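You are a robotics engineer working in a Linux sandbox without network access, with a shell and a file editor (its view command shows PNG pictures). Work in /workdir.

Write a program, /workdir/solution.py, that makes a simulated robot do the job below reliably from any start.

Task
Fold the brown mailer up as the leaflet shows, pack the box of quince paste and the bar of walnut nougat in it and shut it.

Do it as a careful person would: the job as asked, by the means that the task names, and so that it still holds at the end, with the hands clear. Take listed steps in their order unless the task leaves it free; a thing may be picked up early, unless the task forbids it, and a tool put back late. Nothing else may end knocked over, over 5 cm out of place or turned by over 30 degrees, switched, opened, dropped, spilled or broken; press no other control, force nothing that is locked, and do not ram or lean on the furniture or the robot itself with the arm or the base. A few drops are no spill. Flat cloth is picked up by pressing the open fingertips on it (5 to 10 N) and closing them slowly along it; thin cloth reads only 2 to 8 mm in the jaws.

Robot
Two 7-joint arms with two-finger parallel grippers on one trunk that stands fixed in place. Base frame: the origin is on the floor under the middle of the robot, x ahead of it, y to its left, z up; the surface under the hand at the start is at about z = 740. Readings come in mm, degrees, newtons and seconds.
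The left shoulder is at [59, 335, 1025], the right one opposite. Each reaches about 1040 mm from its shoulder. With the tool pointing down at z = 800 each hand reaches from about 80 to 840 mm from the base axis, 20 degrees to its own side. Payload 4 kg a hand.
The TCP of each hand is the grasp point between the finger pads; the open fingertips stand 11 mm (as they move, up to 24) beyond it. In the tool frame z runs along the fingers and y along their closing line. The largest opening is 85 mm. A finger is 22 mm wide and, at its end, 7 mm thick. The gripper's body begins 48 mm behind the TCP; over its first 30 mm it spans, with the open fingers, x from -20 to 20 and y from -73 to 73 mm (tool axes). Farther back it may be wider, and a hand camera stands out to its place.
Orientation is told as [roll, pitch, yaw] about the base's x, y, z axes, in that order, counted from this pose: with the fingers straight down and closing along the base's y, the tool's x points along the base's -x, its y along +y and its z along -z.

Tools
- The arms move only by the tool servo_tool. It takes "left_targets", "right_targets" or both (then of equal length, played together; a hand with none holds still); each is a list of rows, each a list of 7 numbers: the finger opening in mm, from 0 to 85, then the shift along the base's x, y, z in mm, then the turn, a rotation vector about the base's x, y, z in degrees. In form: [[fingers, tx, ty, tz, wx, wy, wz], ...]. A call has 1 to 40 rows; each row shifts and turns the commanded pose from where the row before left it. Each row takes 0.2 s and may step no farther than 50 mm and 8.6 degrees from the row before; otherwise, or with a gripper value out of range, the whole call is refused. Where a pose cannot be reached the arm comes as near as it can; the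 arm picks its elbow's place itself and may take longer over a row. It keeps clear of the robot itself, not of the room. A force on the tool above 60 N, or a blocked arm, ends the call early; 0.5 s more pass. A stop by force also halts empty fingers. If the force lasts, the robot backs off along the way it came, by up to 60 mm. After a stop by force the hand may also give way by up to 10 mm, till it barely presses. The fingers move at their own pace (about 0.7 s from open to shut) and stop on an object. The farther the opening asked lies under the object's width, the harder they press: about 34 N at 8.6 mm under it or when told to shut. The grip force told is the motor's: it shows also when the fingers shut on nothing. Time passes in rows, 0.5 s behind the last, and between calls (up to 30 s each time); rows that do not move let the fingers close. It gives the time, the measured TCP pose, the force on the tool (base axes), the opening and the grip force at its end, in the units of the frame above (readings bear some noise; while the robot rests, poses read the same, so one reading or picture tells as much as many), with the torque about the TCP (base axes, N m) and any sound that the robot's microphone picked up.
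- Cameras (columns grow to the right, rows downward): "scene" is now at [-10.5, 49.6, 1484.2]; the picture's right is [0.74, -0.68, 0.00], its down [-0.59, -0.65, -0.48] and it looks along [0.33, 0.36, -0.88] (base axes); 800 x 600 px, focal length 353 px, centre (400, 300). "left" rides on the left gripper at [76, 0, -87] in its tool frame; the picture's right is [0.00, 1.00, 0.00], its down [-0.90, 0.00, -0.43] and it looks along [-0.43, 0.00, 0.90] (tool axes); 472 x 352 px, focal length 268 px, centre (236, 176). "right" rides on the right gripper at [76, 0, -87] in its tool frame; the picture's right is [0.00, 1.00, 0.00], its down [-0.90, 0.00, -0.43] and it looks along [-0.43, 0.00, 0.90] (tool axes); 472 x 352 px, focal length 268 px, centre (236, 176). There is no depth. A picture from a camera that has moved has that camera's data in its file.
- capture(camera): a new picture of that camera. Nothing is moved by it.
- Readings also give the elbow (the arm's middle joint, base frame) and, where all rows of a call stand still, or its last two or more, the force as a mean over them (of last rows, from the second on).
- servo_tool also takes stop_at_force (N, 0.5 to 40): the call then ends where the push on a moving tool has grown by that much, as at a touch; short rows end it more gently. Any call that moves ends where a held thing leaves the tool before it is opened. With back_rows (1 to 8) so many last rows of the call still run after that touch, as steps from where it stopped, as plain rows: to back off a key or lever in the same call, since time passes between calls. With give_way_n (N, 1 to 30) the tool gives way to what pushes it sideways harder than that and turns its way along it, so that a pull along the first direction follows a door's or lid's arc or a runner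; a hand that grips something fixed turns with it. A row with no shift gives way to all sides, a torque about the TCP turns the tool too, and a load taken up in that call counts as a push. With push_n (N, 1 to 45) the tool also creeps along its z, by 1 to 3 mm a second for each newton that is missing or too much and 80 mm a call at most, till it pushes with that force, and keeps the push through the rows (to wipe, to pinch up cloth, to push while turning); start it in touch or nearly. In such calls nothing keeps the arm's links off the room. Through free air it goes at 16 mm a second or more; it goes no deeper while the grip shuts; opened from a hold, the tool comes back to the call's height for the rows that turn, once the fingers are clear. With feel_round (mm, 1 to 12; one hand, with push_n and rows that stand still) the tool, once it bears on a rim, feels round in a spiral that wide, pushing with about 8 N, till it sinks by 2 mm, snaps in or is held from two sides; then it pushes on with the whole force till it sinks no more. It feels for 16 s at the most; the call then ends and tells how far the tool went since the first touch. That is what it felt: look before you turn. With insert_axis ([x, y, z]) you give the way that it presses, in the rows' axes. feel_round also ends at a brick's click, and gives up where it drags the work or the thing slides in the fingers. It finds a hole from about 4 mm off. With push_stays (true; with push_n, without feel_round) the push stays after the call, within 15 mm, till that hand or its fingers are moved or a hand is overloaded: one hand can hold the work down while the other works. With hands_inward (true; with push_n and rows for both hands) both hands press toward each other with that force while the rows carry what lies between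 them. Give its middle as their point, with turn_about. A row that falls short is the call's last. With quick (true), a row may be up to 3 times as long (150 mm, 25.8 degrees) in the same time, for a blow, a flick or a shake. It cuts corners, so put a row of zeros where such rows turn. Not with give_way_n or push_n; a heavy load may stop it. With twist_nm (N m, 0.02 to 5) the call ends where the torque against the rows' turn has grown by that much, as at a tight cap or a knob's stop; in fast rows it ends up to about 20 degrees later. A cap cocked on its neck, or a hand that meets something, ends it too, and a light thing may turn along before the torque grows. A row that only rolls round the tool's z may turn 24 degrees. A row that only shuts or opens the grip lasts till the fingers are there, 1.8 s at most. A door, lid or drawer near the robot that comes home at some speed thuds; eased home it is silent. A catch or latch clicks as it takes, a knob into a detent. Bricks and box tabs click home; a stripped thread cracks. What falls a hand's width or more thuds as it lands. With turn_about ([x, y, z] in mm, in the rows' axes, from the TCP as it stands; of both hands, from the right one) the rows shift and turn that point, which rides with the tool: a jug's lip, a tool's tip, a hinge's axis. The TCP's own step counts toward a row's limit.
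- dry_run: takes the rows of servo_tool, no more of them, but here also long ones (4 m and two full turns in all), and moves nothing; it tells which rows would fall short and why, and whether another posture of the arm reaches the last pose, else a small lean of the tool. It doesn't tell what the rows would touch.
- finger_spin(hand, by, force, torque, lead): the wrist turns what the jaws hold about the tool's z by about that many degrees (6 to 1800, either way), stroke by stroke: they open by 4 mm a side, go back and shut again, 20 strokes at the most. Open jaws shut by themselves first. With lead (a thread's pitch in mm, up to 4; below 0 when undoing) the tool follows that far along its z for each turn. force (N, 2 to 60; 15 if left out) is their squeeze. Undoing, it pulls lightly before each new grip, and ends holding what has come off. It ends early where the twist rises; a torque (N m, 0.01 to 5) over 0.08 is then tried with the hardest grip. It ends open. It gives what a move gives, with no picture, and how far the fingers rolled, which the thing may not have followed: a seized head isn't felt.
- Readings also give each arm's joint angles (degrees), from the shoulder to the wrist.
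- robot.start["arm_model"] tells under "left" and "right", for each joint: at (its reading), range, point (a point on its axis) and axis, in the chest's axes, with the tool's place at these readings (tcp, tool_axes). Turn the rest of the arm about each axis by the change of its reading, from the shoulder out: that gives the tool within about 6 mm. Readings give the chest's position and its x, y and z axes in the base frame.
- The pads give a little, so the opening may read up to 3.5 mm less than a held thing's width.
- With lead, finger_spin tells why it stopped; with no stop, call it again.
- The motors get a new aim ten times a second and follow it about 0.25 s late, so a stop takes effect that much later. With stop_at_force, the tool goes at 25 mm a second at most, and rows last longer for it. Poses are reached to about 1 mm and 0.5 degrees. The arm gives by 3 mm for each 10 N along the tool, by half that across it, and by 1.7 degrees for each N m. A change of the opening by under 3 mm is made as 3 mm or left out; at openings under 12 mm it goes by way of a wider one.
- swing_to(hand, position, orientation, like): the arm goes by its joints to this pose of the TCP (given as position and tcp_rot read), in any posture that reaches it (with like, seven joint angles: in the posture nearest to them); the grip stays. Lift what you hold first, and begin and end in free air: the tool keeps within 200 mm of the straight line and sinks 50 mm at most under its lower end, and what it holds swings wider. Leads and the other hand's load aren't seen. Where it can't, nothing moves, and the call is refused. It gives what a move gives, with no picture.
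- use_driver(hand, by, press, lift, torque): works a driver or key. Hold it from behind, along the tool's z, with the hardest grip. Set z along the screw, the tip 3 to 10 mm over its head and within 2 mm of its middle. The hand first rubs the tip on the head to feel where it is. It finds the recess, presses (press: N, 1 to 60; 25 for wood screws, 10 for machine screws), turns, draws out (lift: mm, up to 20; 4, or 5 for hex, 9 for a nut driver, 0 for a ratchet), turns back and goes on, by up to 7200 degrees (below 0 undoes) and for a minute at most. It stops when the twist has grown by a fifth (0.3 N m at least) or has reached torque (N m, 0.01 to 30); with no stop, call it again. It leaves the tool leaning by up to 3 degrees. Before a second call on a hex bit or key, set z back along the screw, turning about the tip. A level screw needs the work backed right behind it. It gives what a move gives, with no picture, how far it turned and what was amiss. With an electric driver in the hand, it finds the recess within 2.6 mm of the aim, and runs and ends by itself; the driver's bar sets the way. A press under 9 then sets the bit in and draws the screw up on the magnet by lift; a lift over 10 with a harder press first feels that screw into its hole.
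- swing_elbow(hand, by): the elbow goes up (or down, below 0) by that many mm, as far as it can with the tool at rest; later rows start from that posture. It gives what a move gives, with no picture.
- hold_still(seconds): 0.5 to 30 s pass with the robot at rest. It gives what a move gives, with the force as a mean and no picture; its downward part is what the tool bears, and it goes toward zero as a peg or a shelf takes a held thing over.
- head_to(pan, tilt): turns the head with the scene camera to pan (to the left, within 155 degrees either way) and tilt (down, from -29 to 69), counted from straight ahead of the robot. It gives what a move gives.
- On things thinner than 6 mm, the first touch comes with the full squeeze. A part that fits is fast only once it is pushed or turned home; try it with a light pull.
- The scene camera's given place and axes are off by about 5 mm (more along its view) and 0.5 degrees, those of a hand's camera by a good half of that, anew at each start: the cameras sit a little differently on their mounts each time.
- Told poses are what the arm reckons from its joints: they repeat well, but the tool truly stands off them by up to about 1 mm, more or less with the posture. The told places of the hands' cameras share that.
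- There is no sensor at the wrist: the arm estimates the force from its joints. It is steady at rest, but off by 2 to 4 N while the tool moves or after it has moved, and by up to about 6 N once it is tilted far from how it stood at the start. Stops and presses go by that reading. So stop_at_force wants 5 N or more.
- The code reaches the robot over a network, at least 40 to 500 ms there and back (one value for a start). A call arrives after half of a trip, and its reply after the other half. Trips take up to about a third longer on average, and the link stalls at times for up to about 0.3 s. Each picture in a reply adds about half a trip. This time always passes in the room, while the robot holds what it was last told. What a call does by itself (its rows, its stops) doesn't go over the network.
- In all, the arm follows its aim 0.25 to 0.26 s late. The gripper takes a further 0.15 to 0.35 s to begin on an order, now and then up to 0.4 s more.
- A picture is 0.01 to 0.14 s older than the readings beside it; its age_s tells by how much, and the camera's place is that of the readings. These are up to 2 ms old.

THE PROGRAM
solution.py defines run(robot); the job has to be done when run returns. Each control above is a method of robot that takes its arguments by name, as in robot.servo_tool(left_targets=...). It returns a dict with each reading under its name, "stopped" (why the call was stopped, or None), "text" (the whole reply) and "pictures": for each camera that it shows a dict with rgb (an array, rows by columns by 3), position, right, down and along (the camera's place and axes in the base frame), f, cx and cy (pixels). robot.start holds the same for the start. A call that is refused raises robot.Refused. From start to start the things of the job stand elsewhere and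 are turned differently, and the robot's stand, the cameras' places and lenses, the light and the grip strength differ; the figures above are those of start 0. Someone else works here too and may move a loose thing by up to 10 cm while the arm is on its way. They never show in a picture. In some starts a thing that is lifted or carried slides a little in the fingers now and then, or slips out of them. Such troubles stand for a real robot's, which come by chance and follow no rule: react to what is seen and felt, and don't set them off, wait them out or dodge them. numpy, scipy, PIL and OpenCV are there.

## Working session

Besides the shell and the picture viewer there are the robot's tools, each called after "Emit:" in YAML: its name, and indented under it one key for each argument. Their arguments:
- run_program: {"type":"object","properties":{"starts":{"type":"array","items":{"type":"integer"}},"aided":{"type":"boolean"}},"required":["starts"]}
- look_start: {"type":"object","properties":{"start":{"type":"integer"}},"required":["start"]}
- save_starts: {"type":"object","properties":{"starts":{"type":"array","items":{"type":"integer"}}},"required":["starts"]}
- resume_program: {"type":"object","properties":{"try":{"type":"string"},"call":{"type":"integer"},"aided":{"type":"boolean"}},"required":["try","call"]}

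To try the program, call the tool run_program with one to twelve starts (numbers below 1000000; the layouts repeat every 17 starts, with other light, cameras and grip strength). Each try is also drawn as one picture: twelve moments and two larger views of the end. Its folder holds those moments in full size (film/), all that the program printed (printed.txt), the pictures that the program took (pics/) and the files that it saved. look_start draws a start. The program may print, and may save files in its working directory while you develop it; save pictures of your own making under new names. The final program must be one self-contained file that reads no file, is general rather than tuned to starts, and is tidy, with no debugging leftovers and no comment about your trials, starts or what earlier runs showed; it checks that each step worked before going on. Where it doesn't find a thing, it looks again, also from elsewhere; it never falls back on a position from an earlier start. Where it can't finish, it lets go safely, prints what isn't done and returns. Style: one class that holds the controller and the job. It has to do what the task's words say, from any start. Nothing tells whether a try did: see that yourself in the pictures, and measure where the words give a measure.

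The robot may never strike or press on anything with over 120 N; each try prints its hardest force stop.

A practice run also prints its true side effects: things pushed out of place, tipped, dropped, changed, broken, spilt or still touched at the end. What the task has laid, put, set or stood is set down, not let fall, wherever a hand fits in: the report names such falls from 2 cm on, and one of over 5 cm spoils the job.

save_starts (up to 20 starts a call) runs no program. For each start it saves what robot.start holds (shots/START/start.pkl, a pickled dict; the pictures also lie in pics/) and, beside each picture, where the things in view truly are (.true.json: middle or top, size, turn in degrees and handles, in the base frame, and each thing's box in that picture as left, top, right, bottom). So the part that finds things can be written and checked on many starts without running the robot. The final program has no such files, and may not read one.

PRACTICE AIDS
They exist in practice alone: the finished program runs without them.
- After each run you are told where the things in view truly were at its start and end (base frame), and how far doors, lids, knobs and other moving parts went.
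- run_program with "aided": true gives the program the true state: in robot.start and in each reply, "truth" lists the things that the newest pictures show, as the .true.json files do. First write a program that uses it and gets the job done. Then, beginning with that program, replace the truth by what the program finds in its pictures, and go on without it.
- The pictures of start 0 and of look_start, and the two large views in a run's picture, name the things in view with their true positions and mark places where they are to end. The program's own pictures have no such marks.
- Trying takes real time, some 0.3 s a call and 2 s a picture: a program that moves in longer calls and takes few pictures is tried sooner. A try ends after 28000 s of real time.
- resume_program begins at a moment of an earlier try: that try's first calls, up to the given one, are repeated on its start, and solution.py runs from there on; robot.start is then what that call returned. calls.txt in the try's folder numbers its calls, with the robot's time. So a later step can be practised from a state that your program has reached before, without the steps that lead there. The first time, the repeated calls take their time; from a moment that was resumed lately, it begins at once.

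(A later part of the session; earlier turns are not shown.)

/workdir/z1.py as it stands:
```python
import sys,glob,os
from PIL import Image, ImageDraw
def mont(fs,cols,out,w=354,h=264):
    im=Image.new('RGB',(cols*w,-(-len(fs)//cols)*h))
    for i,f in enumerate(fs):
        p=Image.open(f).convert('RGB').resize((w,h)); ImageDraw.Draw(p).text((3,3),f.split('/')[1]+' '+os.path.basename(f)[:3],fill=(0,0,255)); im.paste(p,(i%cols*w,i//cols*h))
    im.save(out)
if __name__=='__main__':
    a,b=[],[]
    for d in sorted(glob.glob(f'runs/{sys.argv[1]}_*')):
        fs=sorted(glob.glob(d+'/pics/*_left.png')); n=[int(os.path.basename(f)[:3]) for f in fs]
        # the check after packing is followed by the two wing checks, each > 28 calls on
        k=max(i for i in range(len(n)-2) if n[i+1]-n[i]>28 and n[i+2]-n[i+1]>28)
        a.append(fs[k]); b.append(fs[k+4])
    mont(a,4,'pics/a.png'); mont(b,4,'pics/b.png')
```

View /workdir/pics/a.png

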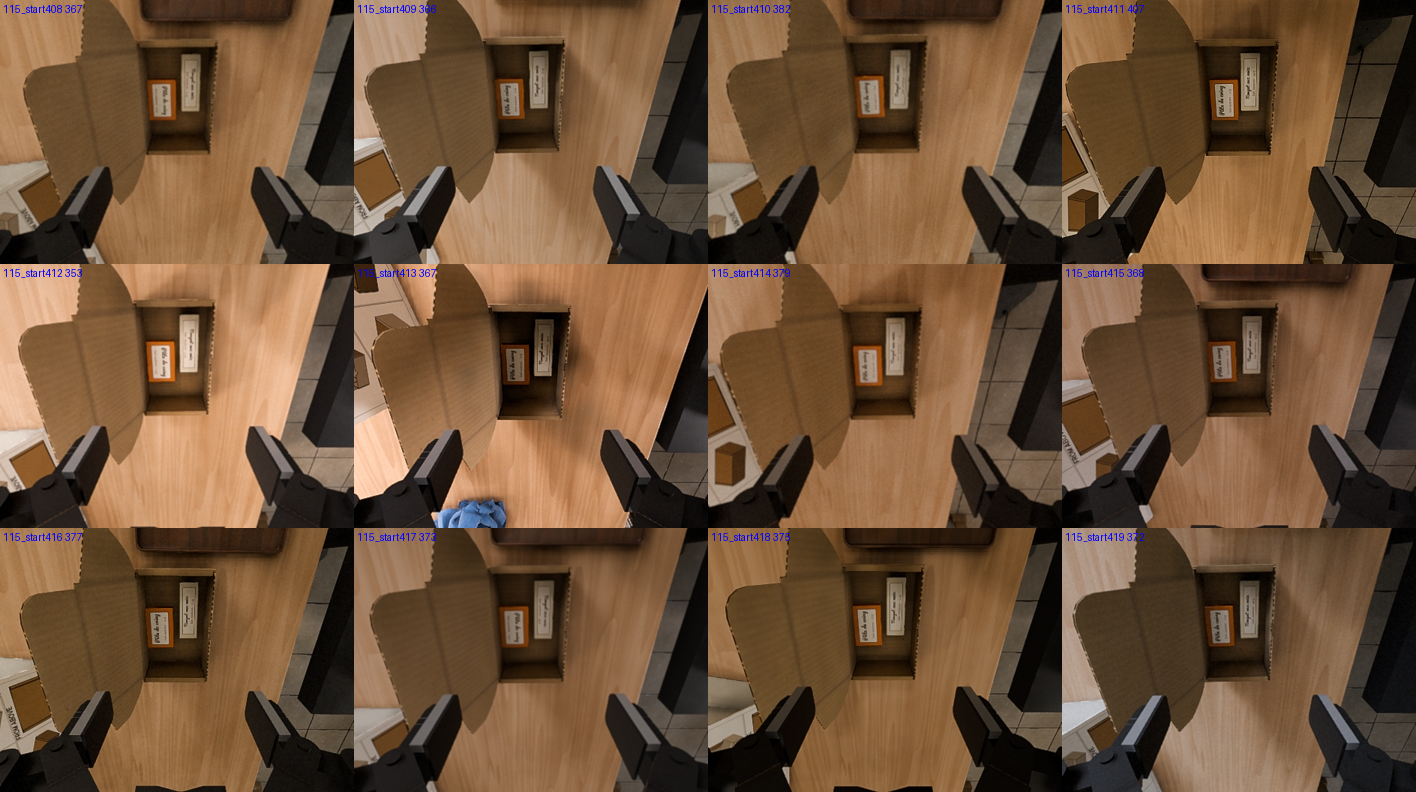

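Emit:
run_program:
  starts: [420,421,422,423,424,1712,1713,1714,1715,1716,1703,1705]
  aided: false

```text
start 420: the program ran to its end; ended at 1348 s after 451 calls; force stops 0; side effects: none; picture: runs/116_start420/film.png
truly, at the start (base frame, mm): brown mailer middle [456.0, 630.0, 741.0], turned -111.0 degrees; box of quince paste middle [409.0, 326.0, 753.0], turned -108.0 degrees; brown mailer inside top [460.0, 628.0, 743.0], turned -111.0 degrees; bar of walnut nougat middle [384.0, 205.0, 753.0], turned -97.0 degrees; brown mailer right outer wall middle [412.0, 512.0, 741.0], turned to -0.0 degrees (shut 90.0, open 0.0); brown mailer right back ear middle [498.0, 491.0, 741.0], turned to 0.0 degrees (shut 90.0, open 0.0); brown mailer right wall top middle [399.0, 478.0, 741.0], turned to 0.0 degrees (shut 90.0, open 0.0); brown mailer right inner wall middle [387.0, 445.0, 741.0], turned to 0.0 degrees (shut 90.0, open 0.0); brown mailer back wall middle [540.0, 598.0, 741.0], turned to -0.0 degrees (shut 90.0, open 0.0); brown mailer right front ear middle [334.0, 553.0, 741.0], turned to -0.0 degrees (shut 90.0, open 0.0); brown mailer front wall middle [373.0, 661.0, 741.0], turned to 0.0 degrees (shut 90.0, open 0.0); brown mailer right lid wing middle [584.0, 468.0, 741.0], turned to 0.0 degrees (shut 90.0, open 0.0); walnut sweets tray middle [396.0, 260.0, 746.0], turned 168.0 degrees; brown mailer lid middle [621.0, 567.0, 741.0], turned to -0.0 degrees (shut 90.0, open 0.0); brown mailer left back ear middle [579.0, 706.0, 741.0], turned to 0.0 degrees (shut 90.0, open 0.0); brown mailer left outer wall middle [501.0, 747.0, 741.0], turned to -0.0 degrees (shut 90.0, open 0.0)
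truly, at the end (base frame, mm): walnut sweets tray middle [392.0, 260.0, 746.0], turned 168.0 degrees; brown mailer right wall top middle [499.0, 466.0, 807.0], turned to 87.9 degrees (shut 90.0, open 0.0); brown mailer right outer wall middle [499.0, 462.0, 774.0], turned to 89.6 degrees (shut 90.0, open 0.0); brown mailer right lid wing middle [499.0, 474.0, 781.0], turned to 89.2 degrees (shut 90.0, open 0.0); brown mailer lid middle [499.0, 556.0, 805.0], turned to 90.2 degrees (shut 90.0, open 0.0); brown mailer front wall middle [441.0, 556.0, 774.0], turned to 89.4 degrees (shut 90.0, open 0.0); brown mailer left wall top middle [498.0, 646.0, 806.0], turned to 91.0 degrees (shut 90.0, open 0.0)
truly, parts that move: brown mailer right outer wall turns from 90 (shut) to 0 (open) degrees: -0 at the start, -0 to 98.3 on the way, 89.6 at the end; brown mailer right back ear turns from 90 (shut) to 0 (open) degrees: 0 at the start, -17.6 to 151.1 on the way, 89.5 at the end; brown mailer right wall top turns from 90 (shut) to 0 (open) degrees: 0 at the start, 0 to 93.5 on the way, 87.9 at the end; brown mailer right inner wall turns from 90 (shut) to 0 (open) degrees: 0 at the start, 0 to 122.9 on the way, 91.5 at the end; brown mailer back wall turns from 90 (shut) to 0 (open) degrees: -0 at the start, -0 to 143.6 on the way, 90.9 at the end; brown mailer right front ear turns from 90 (shut) to 0 (open) degrees: -0 at the start, -37.4 to 161.3 on the way, 89.5 at the end; brown mailer front wall turns from 90 (shut) to 0 (open) degrees: 0 at the start, 0 to 150.2 on the way, 89.4 at the end; brown mailer right lid wing turns from 90 (shut) to 0 (open) degrees: 0 at the start, -3.4 to 172 on the way, 89.2 at the end
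The mailer is folded up, packed and shut.

start 421: the program ran to its end; ended at 1539 s after 478 calls; force stops 0; side effects: none; picture: runs/116_start421/film.png
truly, at the start (base frame, mm): brown mailer middle [523.0, 585.0, 741.0], turned -138.0 degrees; box of quince paste middle [536.0, 168.0, 753.0], turned 133.0 degrees; brown mailer inside top [526.0, 582.0, 743.0], turned -138.0 degrees; bar of walnut nougat middle [443.0, 250.0, 753.0], turned 144.0 degrees; brown mailer right outer wall middle [429.0, 501.0, 741.0], turned to -0.0 degrees (shut 90.0, open 0.0); brown mailer right wall top middle [403.0, 477.0, 741.0], turned to 0.0 degrees (shut 90.0, open 0.0); brown mailer right front ear middle [379.0, 574.0, 741.0], turned to -0.0 degrees (shut 90.0, open 0.0); brown mailer right back ear middle [496.0, 443.0, 741.0], turned to 0.0 degrees (shut 90.0, open 0.0); brown mailer right inner wall middle [376.0, 454.0, 741.0], turned to 0.0 degrees (shut 90.0, open 0.0); brown mailer front wall middle [464.0, 651.0, 741.0], turned to 0.0 degrees (shut 90.0, open 0.0); brown mailer back wall middle [583.0, 519.0, 741.0], turned to -0.0 degrees (shut 90.0, open 0.0); walnut sweets tray middle [485.0, 213.0, 746.0], turned 49.0 degrees; brown mailer right lid wing middle [562.0, 383.0, 741.0], turned to 0.0 degrees (shut 90.0, open 0.0); brown mailer lid middle [641.0, 454.0, 741.0], turned to -0.0 degrees (shut 90.0, open 0.0); brown mailer left outer wall middle [617.0, 669.0, 741.0], turned to -0.0 degrees (shut 90.0, open 0.0); brown mailer left front ear middle [550.0, 727.0, 741.0], turned to -0.0 degrees (shut 90.0, open 0.0)
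truly, at the end (base frame, mm): walnut sweets tray middle [485.0, 213.0, 746.0], turned 49.0 degrees; brown mailer right wall top middle [500.0, 416.0, 807.0], turned to 87.6 degrees (shut 90.0, open 0.0); brown mailer right outer wall middle [500.0, 413.0, 774.0], turned to 89.6 degrees (shut 90.0, open 0.0); brown mailer right lid wing middle [500.0, 425.0, 781.0], turned to 90.5 degrees (shut 90.0, open 0.0); brown mailer lid middle [498.0, 506.0, 805.0], turned to 90.8 degrees (shut 90.0, open 0.0); brown mailer front wall middle [440.0, 505.0, 774.0], turned to 89.5 degrees (shut 90.0, open 0.0); brown mailer back wall middle [553.0, 508.0, 774.0], turned to 90.8 degrees (shut 90.0, open 0.0); brown mailer left wall top middle [494.0, 597.0, 806.0], turned to 91.4 degrees (shut 90.0, open 0.0)
truly, parts that move: brown mailer right outer wall turns from 90 (shut) to 0 (open) degrees: -0 at the start, -0 to 98.1 on the way, 89.6 at the end; brown mailer right wall top turns from 90 (shut) to 0 (open) degrees: 0 at the start, 0 to 93.3 on the way, 87.6 at the end; brown mailer right front ear turns from 90 (shut) to 0 (open) degrees: -0 at the start, -31.5 to 157.5 on the way, 89.5 at the end; brown mailer right back ear turns from 90 (shut) to 0 (open) degrees: 0 at the start, -22.4 to 151.1 on the way, 89.5 at the end; brown mailer right inner wall turns from 90 (shut) to 0 (open) degrees: 0 at the start, 0 to 124.1 on the way, 91.8 at the end; brown mailer front wall turns from 90 (shut) to 0 (open) degrees: 0 at the start, 0 to 148.7 on the way, 89.5 at the end; brown mailer back wall turns from 90 (shut) to 0 (open) degrees: -0 at the start, -0 to 145.7 on the way, 90.8 at the end; brown mailer right lid wing turns from 90 (shut) to 0 (open) degrees: 0 at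 the start, -2.4 to 172 on the way, 90.5 at the end
The mailer is folded up, packed and shut.

start 422: the program ran to its end; ended at 1293 s after 457 calls; force stops 0; side effects: none; picture: runs/116_start422/film.png
truly, at the start (base frame, mm): brown mailer middle [428.0, 606.0, 741.0], turned -109.0 degrees; box of quince paste middle [485.0, 150.0, 753.0], turned 71.0 degrees; brown mailer inside top [432.0, 605.0, 743.0], turned -109.0 degrees; bar of walnut nougat middle [513.0, 271.0, 753.0], turned 82.0 degrees; brown mailer right back ear middle [473.0, 468.0, 741.0], turned to 0.0 degrees (shut 90.0, open 0.0); brown mailer right outer wall middle [387.0, 487.0, 741.0], turned to -0.0 degrees (shut 90.0, open 0.0); brown mailer right wall top middle [375.0, 453.0, 741.0], turned to 0.0 degrees (shut 90.0, open 0.0); walnut sweets tray middle [500.0, 216.0, 746.0], turned -13.0 degrees; brown mailer right inner wall middle [363.0, 420.0, 741.0], turned to 0.0 degrees (shut 90.0, open 0.0); brown mailer right lid wing middle [560.0, 447.0, 741.0], turned to 0.0 degrees (shut 90.0, open 0.0); brown mailer right front ear middle [308.0, 526.0, 741.0], turned to -0.0 degrees (shut 90.0, open 0.0); brown mailer back wall middle [513.0, 576.0, 741.0], turned to -0.0 degrees (shut 90.0, open 0.0); brown mailer lid middle [595.0, 548.0, 741.0], turned to -0.0 degrees (shut 90.0, open 0.0); brown mailer front wall middle [345.0, 635.0, 741.0], turned to 0.0 degrees (shut 90.0, open 0.0); brown mailer tuck flap middle [674.0, 520.0, 741.0], turned to -0.0 degrees (shut 90.0, open 0.0); brown mailer left back ear middle [549.0, 685.0, 741.0], turned to 0.0 degrees (shut 90.0, open 0.0)
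truly, at the end (base frame, mm): walnut sweets tray middle [498.0, 216.0, 746.0], turned -13.0 degrees; brown mailer right wall top middle [496.0, 423.0, 806.0], turned to 90.6 degrees (shut 90.0, open 0.0); brown mailer right outer wall middle [496.0, 419.0, 774.0], turned to 89.6 degrees (shut 90.0, open 0.0); brown mailer right lid wing middle [497.0, 430.0, 781.0], turned to 89.2 degrees (shut 90.0, open 0.0); brown mailer lid middle [494.0, 513.0, 805.0], turned to 90.9 degrees (shut 90.0, open 0.0); brown mailer back wall middle [550.0, 514.0, 774.0], turned to 90.8 degrees (shut 90.0, open 0.0); brown mailer front wall middle [437.0, 511.0, 774.0], turned to 89.5 degrees (shut 90.0, open 0.0); brown mailer left wall top middle [491.0, 603.0, 806.0], turned to 91.0 degrees (shut 90.0, open 0.0)
truly, parts that move: brown mailer right back ear turns from 90 (shut) to 0 (open) degrees: 0 at the start, -15.1 to 150.3 on the way, 89.5 at the end; brown mailer right outer wall turns from 90 (shut) to 0 (open) degrees: -0 at the start, -0 to 98.8 on the way, 89.6 at the end; brown mailer right wall top turns from 90 (shut) to 0 (open) degrees: 0 at the start, 0 to 94.6 on the way, 90.6 at the end; brown mailer right inner wall turns from 90 (shut) to 0 (open) degrees: 0 at the start, 0 to 123.7 on the way, 88.8 at the end; brown mailer right lid wing turns from 90 (shut) to 0 (open) degrees: 0 at the start, -4.6 to 172 on the way, 89.2 at the end; brown mailer right front ear turns from 90 (shut) to 0 (open) degrees: -0 at the start, -42.4 to 157.4 on the way, 89.5 at the end; brown mailer back wall turns from 90 (shut) to 0 (open) degrees: -0 at the start, -0 to 142.8 on the way, 90.8 at the end; brown mailer lid turns from 90 (shut) to 0 (open) degrees: -0 at the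 start, -52.5 to 91.5 on the way, 90.9 at the end
The mailer is folded up, packed and shut.

start 423: the program ran to its end; ended at 1343 s after 453 calls; force stops 0; side effects: none; picture: runs/116_start423/film.png
truly, at the start (base frame, mm): brown mailer middle [444.0, 643.0, 741.0], turned -89.0 degrees; box of quince paste middle [530.0, 296.0, 753.0], turned -148.0 degrees; brown mailer inside top [448.0, 643.0, 743.0], turned -89.0 degrees; bar of walnut nougat middle [432.0, 220.0, 753.0], turned -137.0 degrees; brown mailer left front ear middle [353.0, 756.0, 741.0], turned to -0.0 degrees (shut 90.0, open 0.0); brown mailer front wall middle [355.0, 641.0, 741.0], turned to 0.0 degrees (shut 90.0, open 0.0); brown mailer left wall top middle [440.0, 805.0, 741.0], turned to 0.0 degrees (shut 90.0, open 0.0); brown mailer left outer wall middle [441.0, 769.0, 741.0], turned to -0.0 degrees (shut 90.0, open 0.0); brown mailer left inner wall middle [439.0, 840.0, 741.0], turned to 0.0 degrees (shut 90.0, open 0.0); walnut sweets tray middle [476.0, 254.0, 746.0], turned 128.0 degrees; brown mailer right front ear middle [359.0, 526.0, 741.0], turned to -0.0 degrees (shut 90.0, open 0.0); brown mailer left back ear middle [528.0, 760.0, 741.0], turned to 0.0 degrees (shut 90.0, open 0.0); brown mailer back wall middle [533.0, 645.0, 741.0], turned to -0.0 degrees (shut 90.0, open 0.0); brown mailer right outer wall middle [447.0, 517.0, 741.0], turned to -0.0 degrees (shut 90.0, open 0.0)
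truly, at the end (base frame, mm): walnut sweets tray middle [474.0, 253.0, 746.0], turned 128.0 degrees; brown mailer right wall top middle [506.0, 456.0, 807.0], turned to 87.8 degrees (shut 90.0, open 0.0); brown mailer right outer wall middle [506.0, 453.0, 774.0], turned to 89.6 degrees (shut 90.0, open 0.0); brown mailer right lid wing middle [507.0, 464.0, 781.0], turned to 90.8 degrees (shut 90.0, open 0.0); brown mailer lid middle [509.0, 546.0, 805.0], turned to 90.2 degrees (shut 90.0, open 0.0); brown mailer front wall middle [452.0, 548.0, 774.0], turned to 89.4 degrees (shut 90.0, open 0.0); brown mailer back wall middle [564.0, 544.0, 774.0], turned to 90.9 degrees (shut 90.0, open 0.0); brown mailer left wall top middle [511.0, 636.0, 806.0], turned to 91.3 degrees (shut 90.0, open 0.0)
truly, parts that move: brown mailer left front ear turns from 90 (shut) to 0 (open) degrees: -0 at the start, -37.1 to 172 on the way, 89.5 at the end; brown mailer front wall turns from 90 (shut) to 0 (open) degrees: 0 at the start, 0 to 150.2 on the way, 89.4 at the end; brown mailer left wall top turns from 90 (shut) to 0 (open) degrees: 0 at the start, -0.3 to 94.8 on the way, 91.3 at the end; brown mailer left outer wall turns from 90 (shut) to 0 (open) degrees: -0 at the start, -0 to 90.5 on the way, 89.6 at the end; brown mailer left inner wall turns from 90 (shut) to 0 (open) degrees: 0 at the start, 0 to 107.9 on the way, 88 at the end; brown mailer right front ear turns from 90 (shut) to 0 (open) degrees: -0 at the start, -37.1 to 161.2 on the way, 89.5 at the end; brown mailer left back ear turns from 90 (shut) to 0 (open) degrees: 0 at the start, -13.2 to 172 on the way, 89.8 at the end; brown mailer back wall turns from 90 (shut) to 0 (open) degrees: -0 at the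 start, -0 to 141.7 on the way, 90.9 at the end
The mailer is folded up, packed and shut.

start 424: the program ran to its end; ended at 1312 s after 466 calls; force stops 0; side effects: none; picture: runs/116_start424/film.png
truly, at the start (base frame, mm): brown mailer middle [501.0, 658.0, 741.0], turned -62.0 degrees; box of quince paste middle [529.0, 243.0, 753.0], turned -85.0 degrees; brown mailer inside top [505.0, 660.0, 743.0], turned -62.0 degrees; bar of walnut nougat middle [552.0, 121.0, 753.0], turned -74.0 degrees; brown mailer right outer wall middle [560.0, 547.0, 741.0], turned to -0.0 degrees (shut 90.0, open 0.0); brown mailer right front ear middle [477.0, 516.0, 741.0], turned to -0.0 degrees (shut 90.0, open 0.0); brown mailer right wall top middle [577.0, 515.0, 741.0], turned to 0.0 degrees (shut 90.0, open 0.0); brown mailer right inner wall middle [593.0, 484.0, 741.0], turned to 0.0 degrees (shut 90.0, open 0.0); brown mailer front wall middle [423.0, 617.0, 741.0], turned to 0.0 degrees (shut 90.0, open 0.0); brown mailer right back ear middle [632.0, 598.0, 741.0], turned to 0.0 degrees (shut 90.0, open 0.0); brown mailer back wall middle [580.0, 700.0, 741.0], turned to -0.0 degrees (shut 90.0, open 0.0); brown mailer right lid wing middle [707.0, 647.0, 741.0], turned to 0.0 degrees (shut 90.0, open 0.0); brown mailer left front ear middle [370.0, 719.0, 741.0], turned to -0.0 degrees (shut 90.0, open 0.0); brown mailer left outer wall middle [442.0, 770.0, 741.0], turned to -0.0 degrees (shut 90.0, open 0.0); brown mailer lid middle [657.0, 741.0, 741.0], turned to -0.0 degrees (shut 90.0, open 0.0); brown mailer left back ear middle [525.0, 801.0, 741.0], turned to 0.0 degrees (shut 90.0, open 0.0)
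truly, at the end (base frame, mm): walnut sweets tray middle [544.0, 170.0, 746.0], turned -169.0 degrees; brown mailer right wall top middle [498.0, 374.0, 807.0], turned to 86.6 degrees (shut 90.0, open 0.0); brown mailer right outer wall middle [498.0, 371.0, 774.0], turned to 89.6 degrees (shut 90.0, open 0.0); brown mailer right lid wing middle [499.0, 384.0, 781.0], turned to 92.8 degrees (shut 90.0, open 0.0); brown mailer lid middle [498.0, 465.0, 805.0], turned to 90.8 degrees (shut 90.0, open 0.0); brown mailer back wall middle [553.0, 465.0, 774.0], turned to 90.9 degrees (shut 90.0, open 0.0); brown mailer front wall middle [441.0, 464.0, 774.0], turned to 89.4 degrees (shut 90.0, open 0.0); brown mailer left wall top middle [497.0, 555.0, 806.0], turned to 92.1 degrees (shut 90.0, open 0.0)
truly, parts that move: brown mailer right outer wall turns from 90 (shut) to 0 (open) degrees: -0 at the start, -0 to 99.3 on the way, 89.6 at the end; brown mailer right front ear turns from 90 (shut) to 0 (open) degrees: -0 at the start, -34.1 to 157.3 on the way, 89.5 at the end; brown mailer right wall top turns from 90 (shut) to 0 (open) degrees: 0 at the start, 0 to 91.7 on the way, 86.6 at the end; brown mailer right inner wall turns from 90 (shut) to 0 (open) degrees: 0 at the start, 0 to 123.3 on the way, 92.7 at the end; brown mailer front wall turns from 90 (shut) to 0 (open) degrees: 0 at the start, 0 to 149.4 on the way, 89.4 at the end; brown mailer right back ear turns from 90 (shut) to 0 (open) degrees: 0 at the start, -17.1 to 152.8 on the way, 89.5 at the end; brown mailer back wall turns from 90 (shut) to 0 (open) degrees: -0 at the start, -0 to 143.5 on the way, 90.9 at the end; brown mailer right lid wing turns from 90 (shut) to 0 (open) degrees: 0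 at the start, -1.4 to 172 on the way, 92.8 at the end
The mailer is folded up, packed and shut.

start 1712: the program ran to its end; ended at 1332 s after 459 calls; force stops 0; side effects: none; picture: runs/116_start1712/film.png
truly, at the start (base frame, mm): brown mailer middle [456.0, 630.0, 741.0], turned -111.0 degrees; box of quince paste middle [409.0, 326.0, 753.0], turned -108.0 degrees; brown mailer inside top [460.0, 628.0, 743.0], turned -111.0 degrees; bar of walnut nougat middle [384.0, 205.0, 753.0], turned -97.0 degrees; brown mailer back wall middle [540.0, 598.0, 741.0], turned to -0.0 degrees (shut 90.0, open 0.0); brown mailer front wall middle [373.0, 661.0, 741.0], turned to 0.0 degrees (shut 90.0, open 0.0); brown mailer right outer wall middle [412.0, 512.0, 741.0], turned to -0.0 degrees (shut 90.0, open 0.0); brown mailer right back ear middle [498.0, 491.0, 741.0], turned to 0.0 degrees (shut 90.0, open 0.0); brown mailer right front ear middle [334.0, 553.0, 741.0], turned to -0.0 degrees (shut 90.0, open 0.0); brown mailer right wall top middle [399.0, 478.0, 741.0], turned to 0.0 degrees (shut 90.0, open 0.0); walnut sweets tray middle [396.0, 260.0, 746.0], turned 168.0 degrees; brown mailer left outer wall middle [501.0, 747.0, 741.0], turned to -0.0 degrees (shut 90.0, open 0.0); brown mailer left back ear middle [579.0, 706.0, 741.0], turned to 0.0 degrees (shut 90.0, open 0.0); brown mailer left front ear middle [415.0, 768.0, 741.0], turned to -0.0 degrees (shut 90.0, open 0.0); brown mailer right inner wall middle [387.0, 445.0, 741.0], turned to 0.0 degrees (shut 90.0, open 0.0); brown mailer lid middle [621.0, 567.0, 741.0], turned to -0.0 degrees (shut 90.0, open 0.0)
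truly, at the end (base frame, mm): walnut sweets tray middle [396.0, 258.0, 746.0], turned 169.0 degrees; brown mailer right wall top middle [495.0, 464.0, 807.0], turned to 88.8 degrees (shut 90.0, open 0.0); brown mailer right outer wall middle [495.0, 461.0, 774.0], turned to 89.6 degrees (shut 90.0, open 0.0); brown mailer right lid wing middle [496.0, 473.0, 781.0], turned to 90.5 degrees (shut 90.0, open 0.0); brown mailer lid middle [494.0, 554.0, 805.0], turned to 90.6 degrees (shut 90.0, open 0.0); brown mailer front wall middle [436.0, 553.0, 774.0], turned to 89.5 degrees (shut 90.0, open 0.0); brown mailer left wall top middle [491.0, 645.0, 806.0], turned to 92.3 degrees (shut 90.0, open 0.0)
truly, parts that move: brown mailer back wall turns from 90 (shut) to 0 (open) degrees: -0 at the start, -0 to 143.1 on the way, 90.8 at the end; brown mailer front wall turns from 90 (shut) to 0 (open) degrees: 0 at the start, 0 to 150.4 on the way, 89.5 at the end; brown mailer right outer wall turns from 90 (shut) to 0 (open) degrees: -0 at the start, -0 to 99.2 on the way, 89.6 at the end; brown mailer right back ear turns from 90 (shut) to 0 (open) degrees: 0 at the start, -16.1 to 150.2 on the way, 89.5 at the end; brown mailer right front ear turns from 90 (shut) to 0 (open) degrees: -0 at the start, -38 to 160.6 on the way, 89.5 at the end; brown mailer right wall top turns from 90 (shut) to 0 (open) degrees: 0 at the start, 0 to 93.7 on the way, 88.8 at the end; brown mailer left outer wall turns from 90 (shut) to 0 (open) degrees: -0 at the start, -0 to 90.5 on the way, 89.6 at the end; brown mailer left back ear turns from 90 (shut) to 0 (open) degrees: 0 at the start, -16.1 to 172 on the way, 89.5 at the end
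The mailer is folded up, packed and shut.

start 1713: the program ran to its end; ended at 1463 s after 486 calls; force stops 0; side effects: none; picture: runs/116_start1713/film.png
truly, at the start (base frame, mm): brown mailer middle [524.0, 585.0, 741.0], turned -138.0 degrees; box of quince paste middle [536.0, 168.0, 753.0], turned 133.0 degrees; brown mailer inside top [526.0, 582.0, 743.0], turned -138.0 degrees; bar of walnut nougat middle [443.0, 250.0, 753.0], turned 144.0 degrees; brown mailer right inner wall middle [377.0, 454.0, 741.0], turned to 0.0 degrees (shut 90.0, open 0.0); brown mailer right wall top middle [403.0, 477.0, 741.0], turned to 0.0 degrees (shut 90.0, open 0.0); brown mailer right front ear middle [379.0, 574.0, 741.0], turned to -0.0 degrees (shut 90.0, open 0.0); brown mailer right outer wall middle [430.0, 501.0, 741.0], turned to -0.0 degrees (shut 90.0, open 0.0); brown mailer right back ear middle [496.0, 443.0, 741.0], turned to 0.0 degrees (shut 90.0, open 0.0); brown mailer front wall middle [464.0, 651.0, 741.0], turned to 0.0 degrees (shut 90.0, open 0.0); brown mailer back wall middle [583.0, 519.0, 741.0], turned to -0.0 degrees (shut 90.0, open 0.0); walnut sweets tray middle [485.0, 213.0, 746.0], turned 49.0 degrees; brown mailer right lid wing middle [562.0, 383.0, 741.0], turned to 0.0 degrees (shut 90.0, open 0.0); brown mailer lid middle [641.0, 454.0, 741.0], turned to -0.0 degrees (shut 90.0, open 0.0); brown mailer left front ear middle [551.0, 727.0, 741.0], turned to -0.0 degrees (shut 90.0, open 0.0); brown mailer left outer wall middle [617.0, 669.0, 741.0], turned to -0.0 degrees (shut 90.0, open 0.0)
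truly, at the end (base frame, mm): walnut sweets tray middle [483.0, 211.0, 746.0], turned 49.0 degrees; brown mailer right wall top middle [501.0, 417.0, 806.0], turned to 90.5 degrees (shut 90.0, open 0.0); brown mailer right outer wall middle [501.0, 414.0, 774.0], turned to 89.6 degrees (shut 90.0, open 0.0); brown mailer right lid wing middle [502.0, 427.0, 782.0], turned to 93.0 degrees (shut 90.0, open 0.0); brown mailer lid middle [499.0, 507.0, 806.0], turned to 90.0 degrees (shut 90.0, open 0.0); brown mailer front wall middle [442.0, 506.0, 774.0], turned to 89.4 degrees (shut 90.0, open 0.0); brown mailer back wall middle [554.0, 509.0, 774.0], turned to 90.9 degrees (shut 90.0, open 0.0); brown mailer left wall top middle [496.0, 598.0, 807.0], turned to 90.1 degrees (shut 90.0, open 0.0)
truly, parts that move: brown mailer right inner wall turns from 90 (shut) to 0 (open) degrees: 0 at the start, 0 to 123.7 on the way, 88.9 at the end; brown mailer right wall top turns from 90 (shut) to 0 (open) degrees: 0 at the start, 0 to 94 on the way, 90.5 at the end; brown mailer right front ear turns from 90 (shut) to 0 (open) degrees: -0 at the start, -31.8 to 160.6 on the way, 89.5 at the end; brown mailer right outer wall turns from 90 (shut) to 0 (open) degrees: -0 at the start, -0 to 98.5 on the way, 89.6 at the end; brown mailer right back ear turns from 90 (shut) to 0 (open) degrees: 0 at the start, -15.2 to 150.6 on the way, 89.5 at the end; brown mailer front wall turns from 90 (shut) to 0 (open) degrees: 0 at the start, 0 to 148.8 on the way, 89.4 at the end; brown mailer back wall turns from 90 (shut) to 0 (open) degrees: -0 at the start, -0 to 142.8 on the way, 90.9 at the end; brown mailer right lid wing turns from 90 (shut) to 0 (open) degrees: 0 at the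 start, -2.7 to 172 on the way, 93 at the end
The mailer is folded up, packed and shut.

start 1714: the program ran to its end; ended at 1324 s after 450 calls; force stops 0; side effects: none; picture: runs/116_start1714/film.png
truly, at the start (base frame, mm): brown mailer middle [429.0, 606.0, 741.0], turned -109.0 degrees; box of quince paste middle [486.0, 150.0, 753.0], turned 71.0 degrees; brown mailer inside top [432.0, 604.0, 743.0], turned -109.0 degrees; bar of walnut nougat middle [513.0, 271.0, 753.0], turned 82.0 degrees; brown mailer back wall middle [513.0, 576.0, 741.0], turned to -0.0 degrees (shut 90.0, open 0.0); brown mailer front wall middle [345.0, 635.0, 741.0], turned to 0.0 degrees (shut 90.0, open 0.0); brown mailer left outer wall middle [470.0, 725.0, 741.0], turned to -0.0 degrees (shut 90.0, open 0.0); brown mailer left back ear middle [549.0, 685.0, 741.0], turned to 0.0 degrees (shut 90.0, open 0.0); brown mailer right outer wall middle [387.0, 487.0, 741.0], turned to -0.0 degrees (shut 90.0, open 0.0); brown mailer right back ear middle [473.0, 468.0, 741.0], turned to 0.0 degrees (shut 90.0, open 0.0); brown mailer lid middle [595.0, 547.0, 741.0], turned to -0.0 degrees (shut 90.0, open 0.0); brown mailer left front ear middle [384.0, 743.0, 741.0], turned to -0.0 degrees (shut 90.0, open 0.0); brown mailer left wall top middle [482.0, 759.0, 741.0], turned to 0.0 degrees (shut 90.0, open 0.0); brown mailer right front ear middle [308.0, 526.0, 741.0], turned to -0.0 degrees (shut 90.0, open 0.0); brown mailer right wall top middle [375.0, 453.0, 741.0], turned to 0.0 degrees (shut 90.0, open 0.0); brown mailer left lid wing middle [630.0, 647.0, 741.0], turned to 0.0 degrees (shut 90.0, open 0.0)
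truly, at the end (base frame, mm): walnut sweets tray middle [497.0, 216.0, 746.0], turned -12.0 degrees; brown mailer right wall top middle [496.0, 424.0, 807.0], turned to 89.6 degrees (shut 90.0, open 0.0); brown mailer right outer wall middle [497.0, 420.0, 774.0], turned to 89.6 degrees (shut 90.0, open 0.0); brown mailer right lid wing middle [497.0, 432.0, 781.0], turned to 89.8 degrees (shut 90.0, open 0.0); brown mailer lid middle [494.0, 514.0, 805.0], turned to 90.4 degrees (shut 90.0, open 0.0); brown mailer back wall middle [550.0, 516.0, 774.0], turned to 90.8 degrees (shut 90.0, open 0.0); brown mailer front wall middle [437.0, 512.0, 774.0], turned to 89.5 degrees (shut 90.0, open 0.0); brown mailer left wall top middle [491.0, 604.0, 806.0], turned to 90.5 degrees (shut 90.0, open 0.0)
truly, parts that move: brown mailer back wall turns from 90 (shut) to 0 (open) degrees: -0 at the start, -0 to 143.6 on the way, 90.8 at the end; brown mailer front wall turns from 90 (shut) to 0 (open) degrees: 0 at the start, 0 to 150.2 on the way, 89.5 at the end; brown mailer left outer wall turns from 90 (shut) to 0 (open) degrees: -0 at the start, -0 to 90.5 on the way, 89.6 at the end; brown mailer left back ear turns from 90 (shut) to 0 (open) degrees: 0 at the start, -17.9 to 172 on the way, 89.8 at the end; brown mailer right outer wall turns from 90 (shut) to 0 (open) degrees: -0 at the start, -0 to 98.8 on the way, 89.6 at the end; brown mailer right back ear turns from 90 (shut) to 0 (open) degrees: 0 at the start, -17.9 to 150.6 on the way, 89.5 at the end; brown mailer lid turns from 90 (shut) to 0 (open) degrees: -0 at the start, -53.6 to 91.5 on the way, 90.4 at the end; brown mailer left front ear turns from 90 (shut) to 0 (open) degrees: -0 at the start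, -36.9 to 172 on the way, 89.5 at the end
The mailer is folded up, packed and shut.

start 1715: the program ran to its end; ended at 1290 s after 447 calls; force stops 0; side effects: none; picture: runs/116_start1715/film.png
truly, at the start (base frame, mm): brown mailer middle [444.0, 643.0, 741.0], turned -89.0 degrees; box of quince paste middle [530.0, 296.0, 753.0], turned -148.0 degrees; brown mailer inside top [448.0, 643.0, 743.0], turned -89.0 degrees; bar of walnut nougat middle [432.0, 220.0, 753.0], turned -137.0 degrees; brown mailer front wall middle [355.0, 641.0, 741.0], turned to 0.0 degrees (shut 90.0, open 0.0); brown mailer back wall middle [533.0, 645.0, 741.0], turned to -0.0 degrees (shut 90.0, open 0.0); brown mailer right outer wall middle [447.0, 517.0, 741.0], turned to -0.0 degrees (shut 90.0, open 0.0); brown mailer right front ear middle [359.0, 526.0, 741.0], turned to -0.0 degrees (shut 90.0, open 0.0); brown mailer left outer wall middle [441.0, 769.0, 741.0], turned to -0.0 degrees (shut 90.0, open 0.0); brown mailer left front ear middle [353.0, 756.0, 741.0], turned to -0.0 degrees (shut 90.0, open 0.0); brown mailer right back ear middle [534.0, 530.0, 741.0], turned to 0.0 degrees (shut 90.0, open 0.0); brown mailer right wall top middle [448.0, 481.0, 741.0], turned to 0.0 degrees (shut 90.0, open 0.0); brown mailer left back ear middle [528.0, 760.0, 741.0], turned to 0.0 degrees (shut 90.0, open 0.0); brown mailer left wall top middle [440.0, 805.0, 741.0], turned to 0.0 degrees (shut 90.0, open 0.0); brown mailer right inner wall middle [449.0, 446.0, 741.0], turned to 0.0 degrees (shut 90.0, open 0.0); brown mailer lid middle [620.0, 648.0, 741.0], turned to -0.0 degrees (shut 90.0, open 0.0)
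truly, at the end (base frame, mm): walnut sweets tray middle [474.0, 257.0, 746.0], turned 128.0 degrees; brown mailer right wall top middle [510.0, 460.0, 807.0], turned to 88.3 degrees (shut 90.0, open 0.0); brown mailer right outer wall middle [510.0, 457.0, 774.0], turned to 89.6 degrees (shut 90.0, open 0.0); brown mailer right lid wing middle [511.0, 468.0, 781.0], turned to 89.3 degrees (shut 90.0, open 0.0); brown mailer lid middle [512.0, 550.0, 805.0], turned to 90.4 degrees (shut 90.0, open 0.0); brown mailer front wall middle [455.0, 551.0, 774.0], turned to 89.5 degrees (shut 90.0, open 0.0); brown mailer back wall middle [568.0, 549.0, 774.0], turned to 90.8 degrees (shut 90.0, open 0.0); brown mailer left wall top middle [513.0, 640.0, 806.0], turned to 92.1 degrees (shut 90.0, open 0.0)
truly, parts that move: brown mailer front wall turns from 90 (shut) to 0 (open) degrees: 0 at the start, 0 to 149.9 on the way, 89.5 at the end; brown mailer back wall turns from 90 (shut) to 0 (open) degrees: -0 at the start, -0 to 142.7 on the way, 90.8 at the end; brown mailer right outer wall turns from 90 (shut) to 0 (open) degrees: -0 at the start, -0 to 97.7 on the way, 89.6 at the end; brown mailer right front ear turns from 90 (shut) to 0 (open) degrees: -0 at the start, -36.3 to 158.4 on the way, 89.5 at the end; brown mailer left outer wall turns from 90 (shut) to 0 (open) degrees: -0 at the start, -0 to 90.5 on the way, 89.6 at the end; brown mailer left front ear turns from 90 (shut) to 0 (open) degrees: -0 at the start, -36.3 to 172 on the way, 89.5 at the end; brown mailer right back ear turns from 90 (shut) to 0 (open) degrees: 0 at the start, -15.1 to 152.8 on the way, 89.5 at the end; brown mailer right wall top turns from 90 (shut) to 0 (open) degrees: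 0 at the start, 0 to 93.9 on the way, 88.3 at the end
The mailer is folded up, packed and shut.

start 1716: the program ran to its end; ended at 1310 s after 463 calls; force stops 0; side effects: none; picture: runs/116_start1716/film.png
truly, at the start (base frame, mm): brown mailer middle [501.0, 658.0, 741.0], turned -62.0 degrees; box of quince paste middle [529.0, 243.0, 753.0], turned -85.0 degrees; brown mailer inside top [505.0, 660.0, 743.0], turned -62.0 degrees; bar of walnut nougat middle [552.0, 121.0, 753.0], turned -74.0 degrees; brown mailer right front ear middle [478.0, 516.0, 741.0], turned to -0.0 degrees (shut 90.0, open 0.0); brown mailer right outer wall middle [560.0, 547.0, 741.0], turned to -0.0 degrees (shut 90.0, open 0.0); brown mailer right wall top middle [577.0, 515.0, 741.0], turned to 0.0 degrees (shut 90.0, open 0.0); brown mailer right inner wall middle [593.0, 484.0, 741.0], turned to 0.0 degrees (shut 90.0, open 0.0); brown mailer front wall middle [423.0, 617.0, 741.0], turned to 0.0 degrees (shut 90.0, open 0.0); brown mailer right back ear middle [633.0, 597.0, 741.0], turned to 0.0 degrees (shut 90.0, open 0.0); brown mailer back wall middle [580.0, 700.0, 741.0], turned to -0.0 degrees (shut 90.0, open 0.0); brown mailer left front ear middle [370.0, 719.0, 741.0], turned to -0.0 degrees (shut 90.0, open 0.0); brown mailer left outer wall middle [443.0, 770.0, 741.0], turned to -0.0 degrees (shut 90.0, open 0.0); brown mailer right lid wing middle [707.0, 647.0, 741.0], turned to 0.0 degrees (shut 90.0, open 0.0)
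truly, at the end (base frame, mm): walnut sweets tray middle [545.0, 184.0, 746.0], turned -169.0 degrees; brown mailer right wall top middle [498.0, 385.0, 807.0], turned to 88.2 degrees (shut 90.0, open 0.0); brown mailer right outer wall middle [498.0, 382.0, 774.0], turned to 89.6 degrees (shut 90.0, open 0.0); brown mailer right lid wing middle [500.0, 394.0, 780.0], turned to 91.6 degrees (shut 90.0, open 0.0); brown mailer lid middle [499.0, 475.0, 804.0], turned to 91.3 degrees (shut 90.0, open 0.0); brown mailer back wall middle [555.0, 475.0, 774.0], turned to 90.9 degrees (shut 90.0, open 0.0); brown mailer front wall middle [442.0, 475.0, 774.0], turned to 89.5 degrees (shut 90.0, open 0.0); brown mailer left wall top middle [499.0, 565.0, 806.0], turned to 92.3 degrees (shut 90.0, open 0.0)
truly, parts that move: brown mailer right front ear turns from 90 (shut) to 0 (open) degrees: -0 at the start, -32.1 to 155.7 on the way, 89.5 at the end; brown mailer right outer wall turns from 90 (shut) to 0 (open) degrees: -0 at the start, -0 to 98.1 on the way, 89.6 at the end; brown mailer right wall top turns from 90 (shut) to 0 (open) degrees: 0 at the start, 0 to 92.5 on the way, 88.2 at the end; brown mailer right inner wall turns from 90 (shut) to 0 (open) degrees: 0 at the start, 0 to 125.6 on the way, 91.2 at the end; brown mailer front wall turns from 90 (shut) to 0 (open) degrees: 0 at the start, 0 to 148.8 on the way, 89.5 at the end; brown mailer right back ear turns from 90 (shut) to 0 (open) degrees: 0 at the start, -17 to 152.1 on the way, 89.5 at the end; brown mailer back wall turns from 90 (shut) to 0 (open) degrees: -0 at the start, -0 to 143.4 on the way, 90.9 at the end; brown mailer left front ear turns from 90 (shut) to 0 (open) degrees: -0 at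 the start, -32.1 to 172 on the way, 89.5 at the end
The mailer is folded up, packed and shut.

start 1703: the program ran to its end; ended at 1460 s after 486 calls; force stops 0; side effects: none; picture: runs/116_start1703/film.png
truly, at the start (base frame, mm): brown mailer middle [519.0, 579.0, 741.0], turned -136.0 degrees; box of quince paste middle [590.0, 233.0, 753.0], turned -72.0 degrees; brown mailer inside top [522.0, 576.0, 743.0], turned -136.0 degrees; bar of walnut nougat middle [641.0, 120.0, 753.0], turned -61.0 degrees; brown mailer front wall middle [458.0, 643.0, 741.0], turned to 0.0 degrees (shut 90.0, open 0.0); brown mailer right outer wall middle [428.0, 492.0, 741.0], turned to -0.0 degrees (shut 90.0, open 0.0); brown mailer right front ear middle [375.0, 563.0, 741.0], turned to -0.0 degrees (shut 90.0, open 0.0); brown mailer back wall middle [581.0, 514.0, 741.0], turned to -0.0 degrees (shut 90.0, open 0.0); brown mailer right wall top middle [402.0, 467.0, 741.0], turned to 0.0 degrees (shut 90.0, open 0.0); brown mailer right back ear middle [496.0, 436.0, 741.0], turned to 0.0 degrees (shut 90.0, open 0.0); brown mailer left front ear middle [542.0, 721.0, 741.0], turned to -0.0 degrees (shut 90.0, open 0.0); brown mailer left outer wall middle [610.0, 665.0, 741.0], turned to -0.0 degrees (shut 90.0, open 0.0); brown mailer right inner wall middle [376.0, 443.0, 741.0], turned to 0.0 degrees (shut 90.0, open 0.0); brown mailer left back ear middle [663.0, 594.0, 741.0], turned to 0.0 degrees (shut 90.0, open 0.0); brown mailer left wall top middle [636.0, 690.0, 741.0], turned to 0.0 degrees (shut 90.0, open 0.0); brown mailer lid middle [641.0, 451.0, 741.0], turned to -0.0 degrees (shut 90.0, open 0.0)
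truly, at the end (base frame, mm): walnut sweets tray middle [623.0, 171.0, 746.0], turned -156.0 degrees; brown mailer right wall top middle [495.0, 383.0, 807.0], turned to 88.3 degrees (shut 90.0, open 0.0); brown mailer right outer wall middle [496.0, 380.0, 774.0], turned to 89.6 degrees (shut 90.0, open 0.0); brown mailer right lid wing middle [496.0, 391.0, 781.0], turned to 89.7 degrees (shut 90.0, open 0.0); brown mailer lid middle [494.0, 473.0, 805.0], turned to 90.5 degrees (shut 90.0, open 0.0); brown mailer back wall middle [549.0, 475.0, 774.0], turned to 90.8 degrees (shut 90.0, open 0.0); brown mailer front wall middle [436.0, 472.0, 774.0], turned to 89.5 degrees (shut 90.0, open 0.0)
truly, parts that move: brown mailer front wall turns from 90 (shut) to 0 (open) degrees: 0 at the start, 0 to 149.4 on the way, 89.5 at the end; brown mailer right outer wall turns from 90 (shut) to 0 (open) degrees: -0 at the start, -0 to 98.7 on the way, 89.6 at the end; brown mailer right front ear turns from 90 (shut) to 0 (open) degrees: -0 at the start, -34.2 to 157.2 on the way, 89.5 at the end; brown mailer back wall turns from 90 (shut) to 0 (open) degrees: -0 at the start, -0 to 143.2 on the way, 90.8 at the end; brown mailer right wall top turns from 90 (shut) to 0 (open) degrees: 0 at the start, 0 to 93.8 on the way, 88.3 at the end; brown mailer right back ear turns from 90 (shut) to 0 (open) degrees: 0 at the start, -16.2 to 152.3 on the way, 89.5 at the end; brown mailer left front ear turns from 90 (shut) to 0 (open) degrees: -0 at the start, -34.2 to 172 on the way, 89.5 at the end; brown mailer left outer wall turns from 90 (shut) to 0 (open) degrees: -0 at the start, -0 to 90.5 on the way, 89.6 at the end
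The mailer is folded up, packed and shut.

start 1705: the program ran to its end; ended at 1269 s after 449 calls; force stops 0; side effects: none; picture: runs/116_start1705/film.png
truly, at the start (base frame, mm): brown mailer middle [368.0, 281.0, 741.0], turned -101.0 degrees; box of quince paste middle [404.0, -133.0, 753.0], turned -89.0 degrees; brown mailer inside top [372.0, 280.0, 743.0], turned -101.0 degrees; bar of walnut nougat middle [418.0, -256.0, 753.0], turned -78.0 degrees; brown mailer back wall middle [456.0, 264.0, 741.0], turned to -0.0 degrees (shut 90.0, open 0.0); brown mailer left back ear middle [476.0, 378.0, 741.0], turned to 0.0 degrees (shut 90.0, open 0.0); brown mailer lid middle [541.0, 248.0, 741.0], turned to -0.0 degrees (shut 90.0, open 0.0); walnut sweets tray middle [412.0, -200.0, 746.0], turned -173.0 degrees; brown mailer left lid wing middle [562.0, 352.0, 741.0], turned to 0.0 degrees (shut 90.0, open 0.0); brown mailer left outer wall middle [392.0, 405.0, 741.0], turned to -0.0 degrees (shut 90.0, open 0.0); brown mailer right back ear middle [432.0, 152.0, 741.0], turned to 0.0 degrees (shut 90.0, open 0.0); brown mailer right inner wall middle [331.0, 88.0, 741.0], turned to 0.0 degrees (shut 90.0, open 0.0); brown mailer right lid wing middle [522.0, 144.0, 741.0], turned to 0.0 degrees (shut 90.0, open 0.0); brown mailer left wall top middle [399.0, 440.0, 741.0], turned to 0.0 degrees (shut 90.0, open 0.0); brown mailer tuck flap middle [624.0, 232.0, 741.0], turned to -0.0 degrees (shut 90.0, open 0.0); brown mailer right outer wall middle [344.0, 158.0, 741.0], turned to -0.0 degrees (shut 90.0, open 0.0)
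truly, at the end (base frame, mm): walnut sweets tray middle [410.0, -203.0, 746.0], turned -173.0 degrees; brown mailer right wall top middle [505.0, 153.0, 806.0], turned to 91.7 degrees (shut 90.0, open 0.0); brown mailer right outer wall middle [505.0, 150.0, 774.0], turned to 89.6 degrees (shut 90.0, open 0.0); brown mailer right lid wing middle [506.0, 163.0, 780.0], turned to 93.2 degrees (shut 90.0, open 0.0)
truly, parts that move: brown mailer back wall turns from 90 (shut) to 0 (open) degrees: -0 at the start, -0 to 144.1 on the way, 91 at the end; brown mailer left back ear turns from 90 (shut) to 0 (open) degrees: 0 at the start, -18.8 to 172 on the way, 89.5 at the end; brown mailer lid turns from 90 (shut) to 0 (open) degrees: -0 at the start, -54.3 to 91.4 on the way, 91.4 at the end; brown mailer left lid wing turns from 90 (shut) to 0 (open) degrees: 0 at the start, -4.4 to 172 on the way, 93 at the end; brown mailer left outer wall turns from 90 (shut) to 0 (open) degrees: -0 at the start, -0 to 90.5 on the way, 89.6 at the end; brown mailer right back ear turns from 90 (shut) to 0 (open) degrees: 0 at the start, -18.8 to 150.6 on the way, 89.5 at the end; brown mailer right inner wall turns from 90 (shut) to 0 (open) degrees: 0 at the start, 0 to 124.3 on the way, 87.7 at the end; brown mailer right lid wing turns from 90 (shut) to 0 (open) degrees: 0 at the start, -3.1 to 172 on the way, 93.2 at the end
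The mailer is folded up, packed and shut.
```

```bash
cd /workdir && python z1.py 116; cmp solution.py runs/116_start420/solution.py && echo same; grep -nE "open\(|pickle|truth|import |print\(|self\.note|sleep" solution.py; grep -c '^class ' solution.py; grep -nE '#.*(start|trial|run |try|tried)' solution.py
```

```text
same
7:from contextlib import suppress
8:from itertools import product
10:import cv2
11:import numpy as np
12:from scipy.optimize import least_squares
13:from scipy.spatial import ConvexHull
14:from scipy.spatial.transform import Rotation
812:                print(f'A try to {what} broke off: {hitch}')
1567:            print('The mailer is folded up, packed and shut.')
1569:            print(f'Giving up: {failure}. Not done: {", ".join(what for what, _ in stages)}.')
1
```

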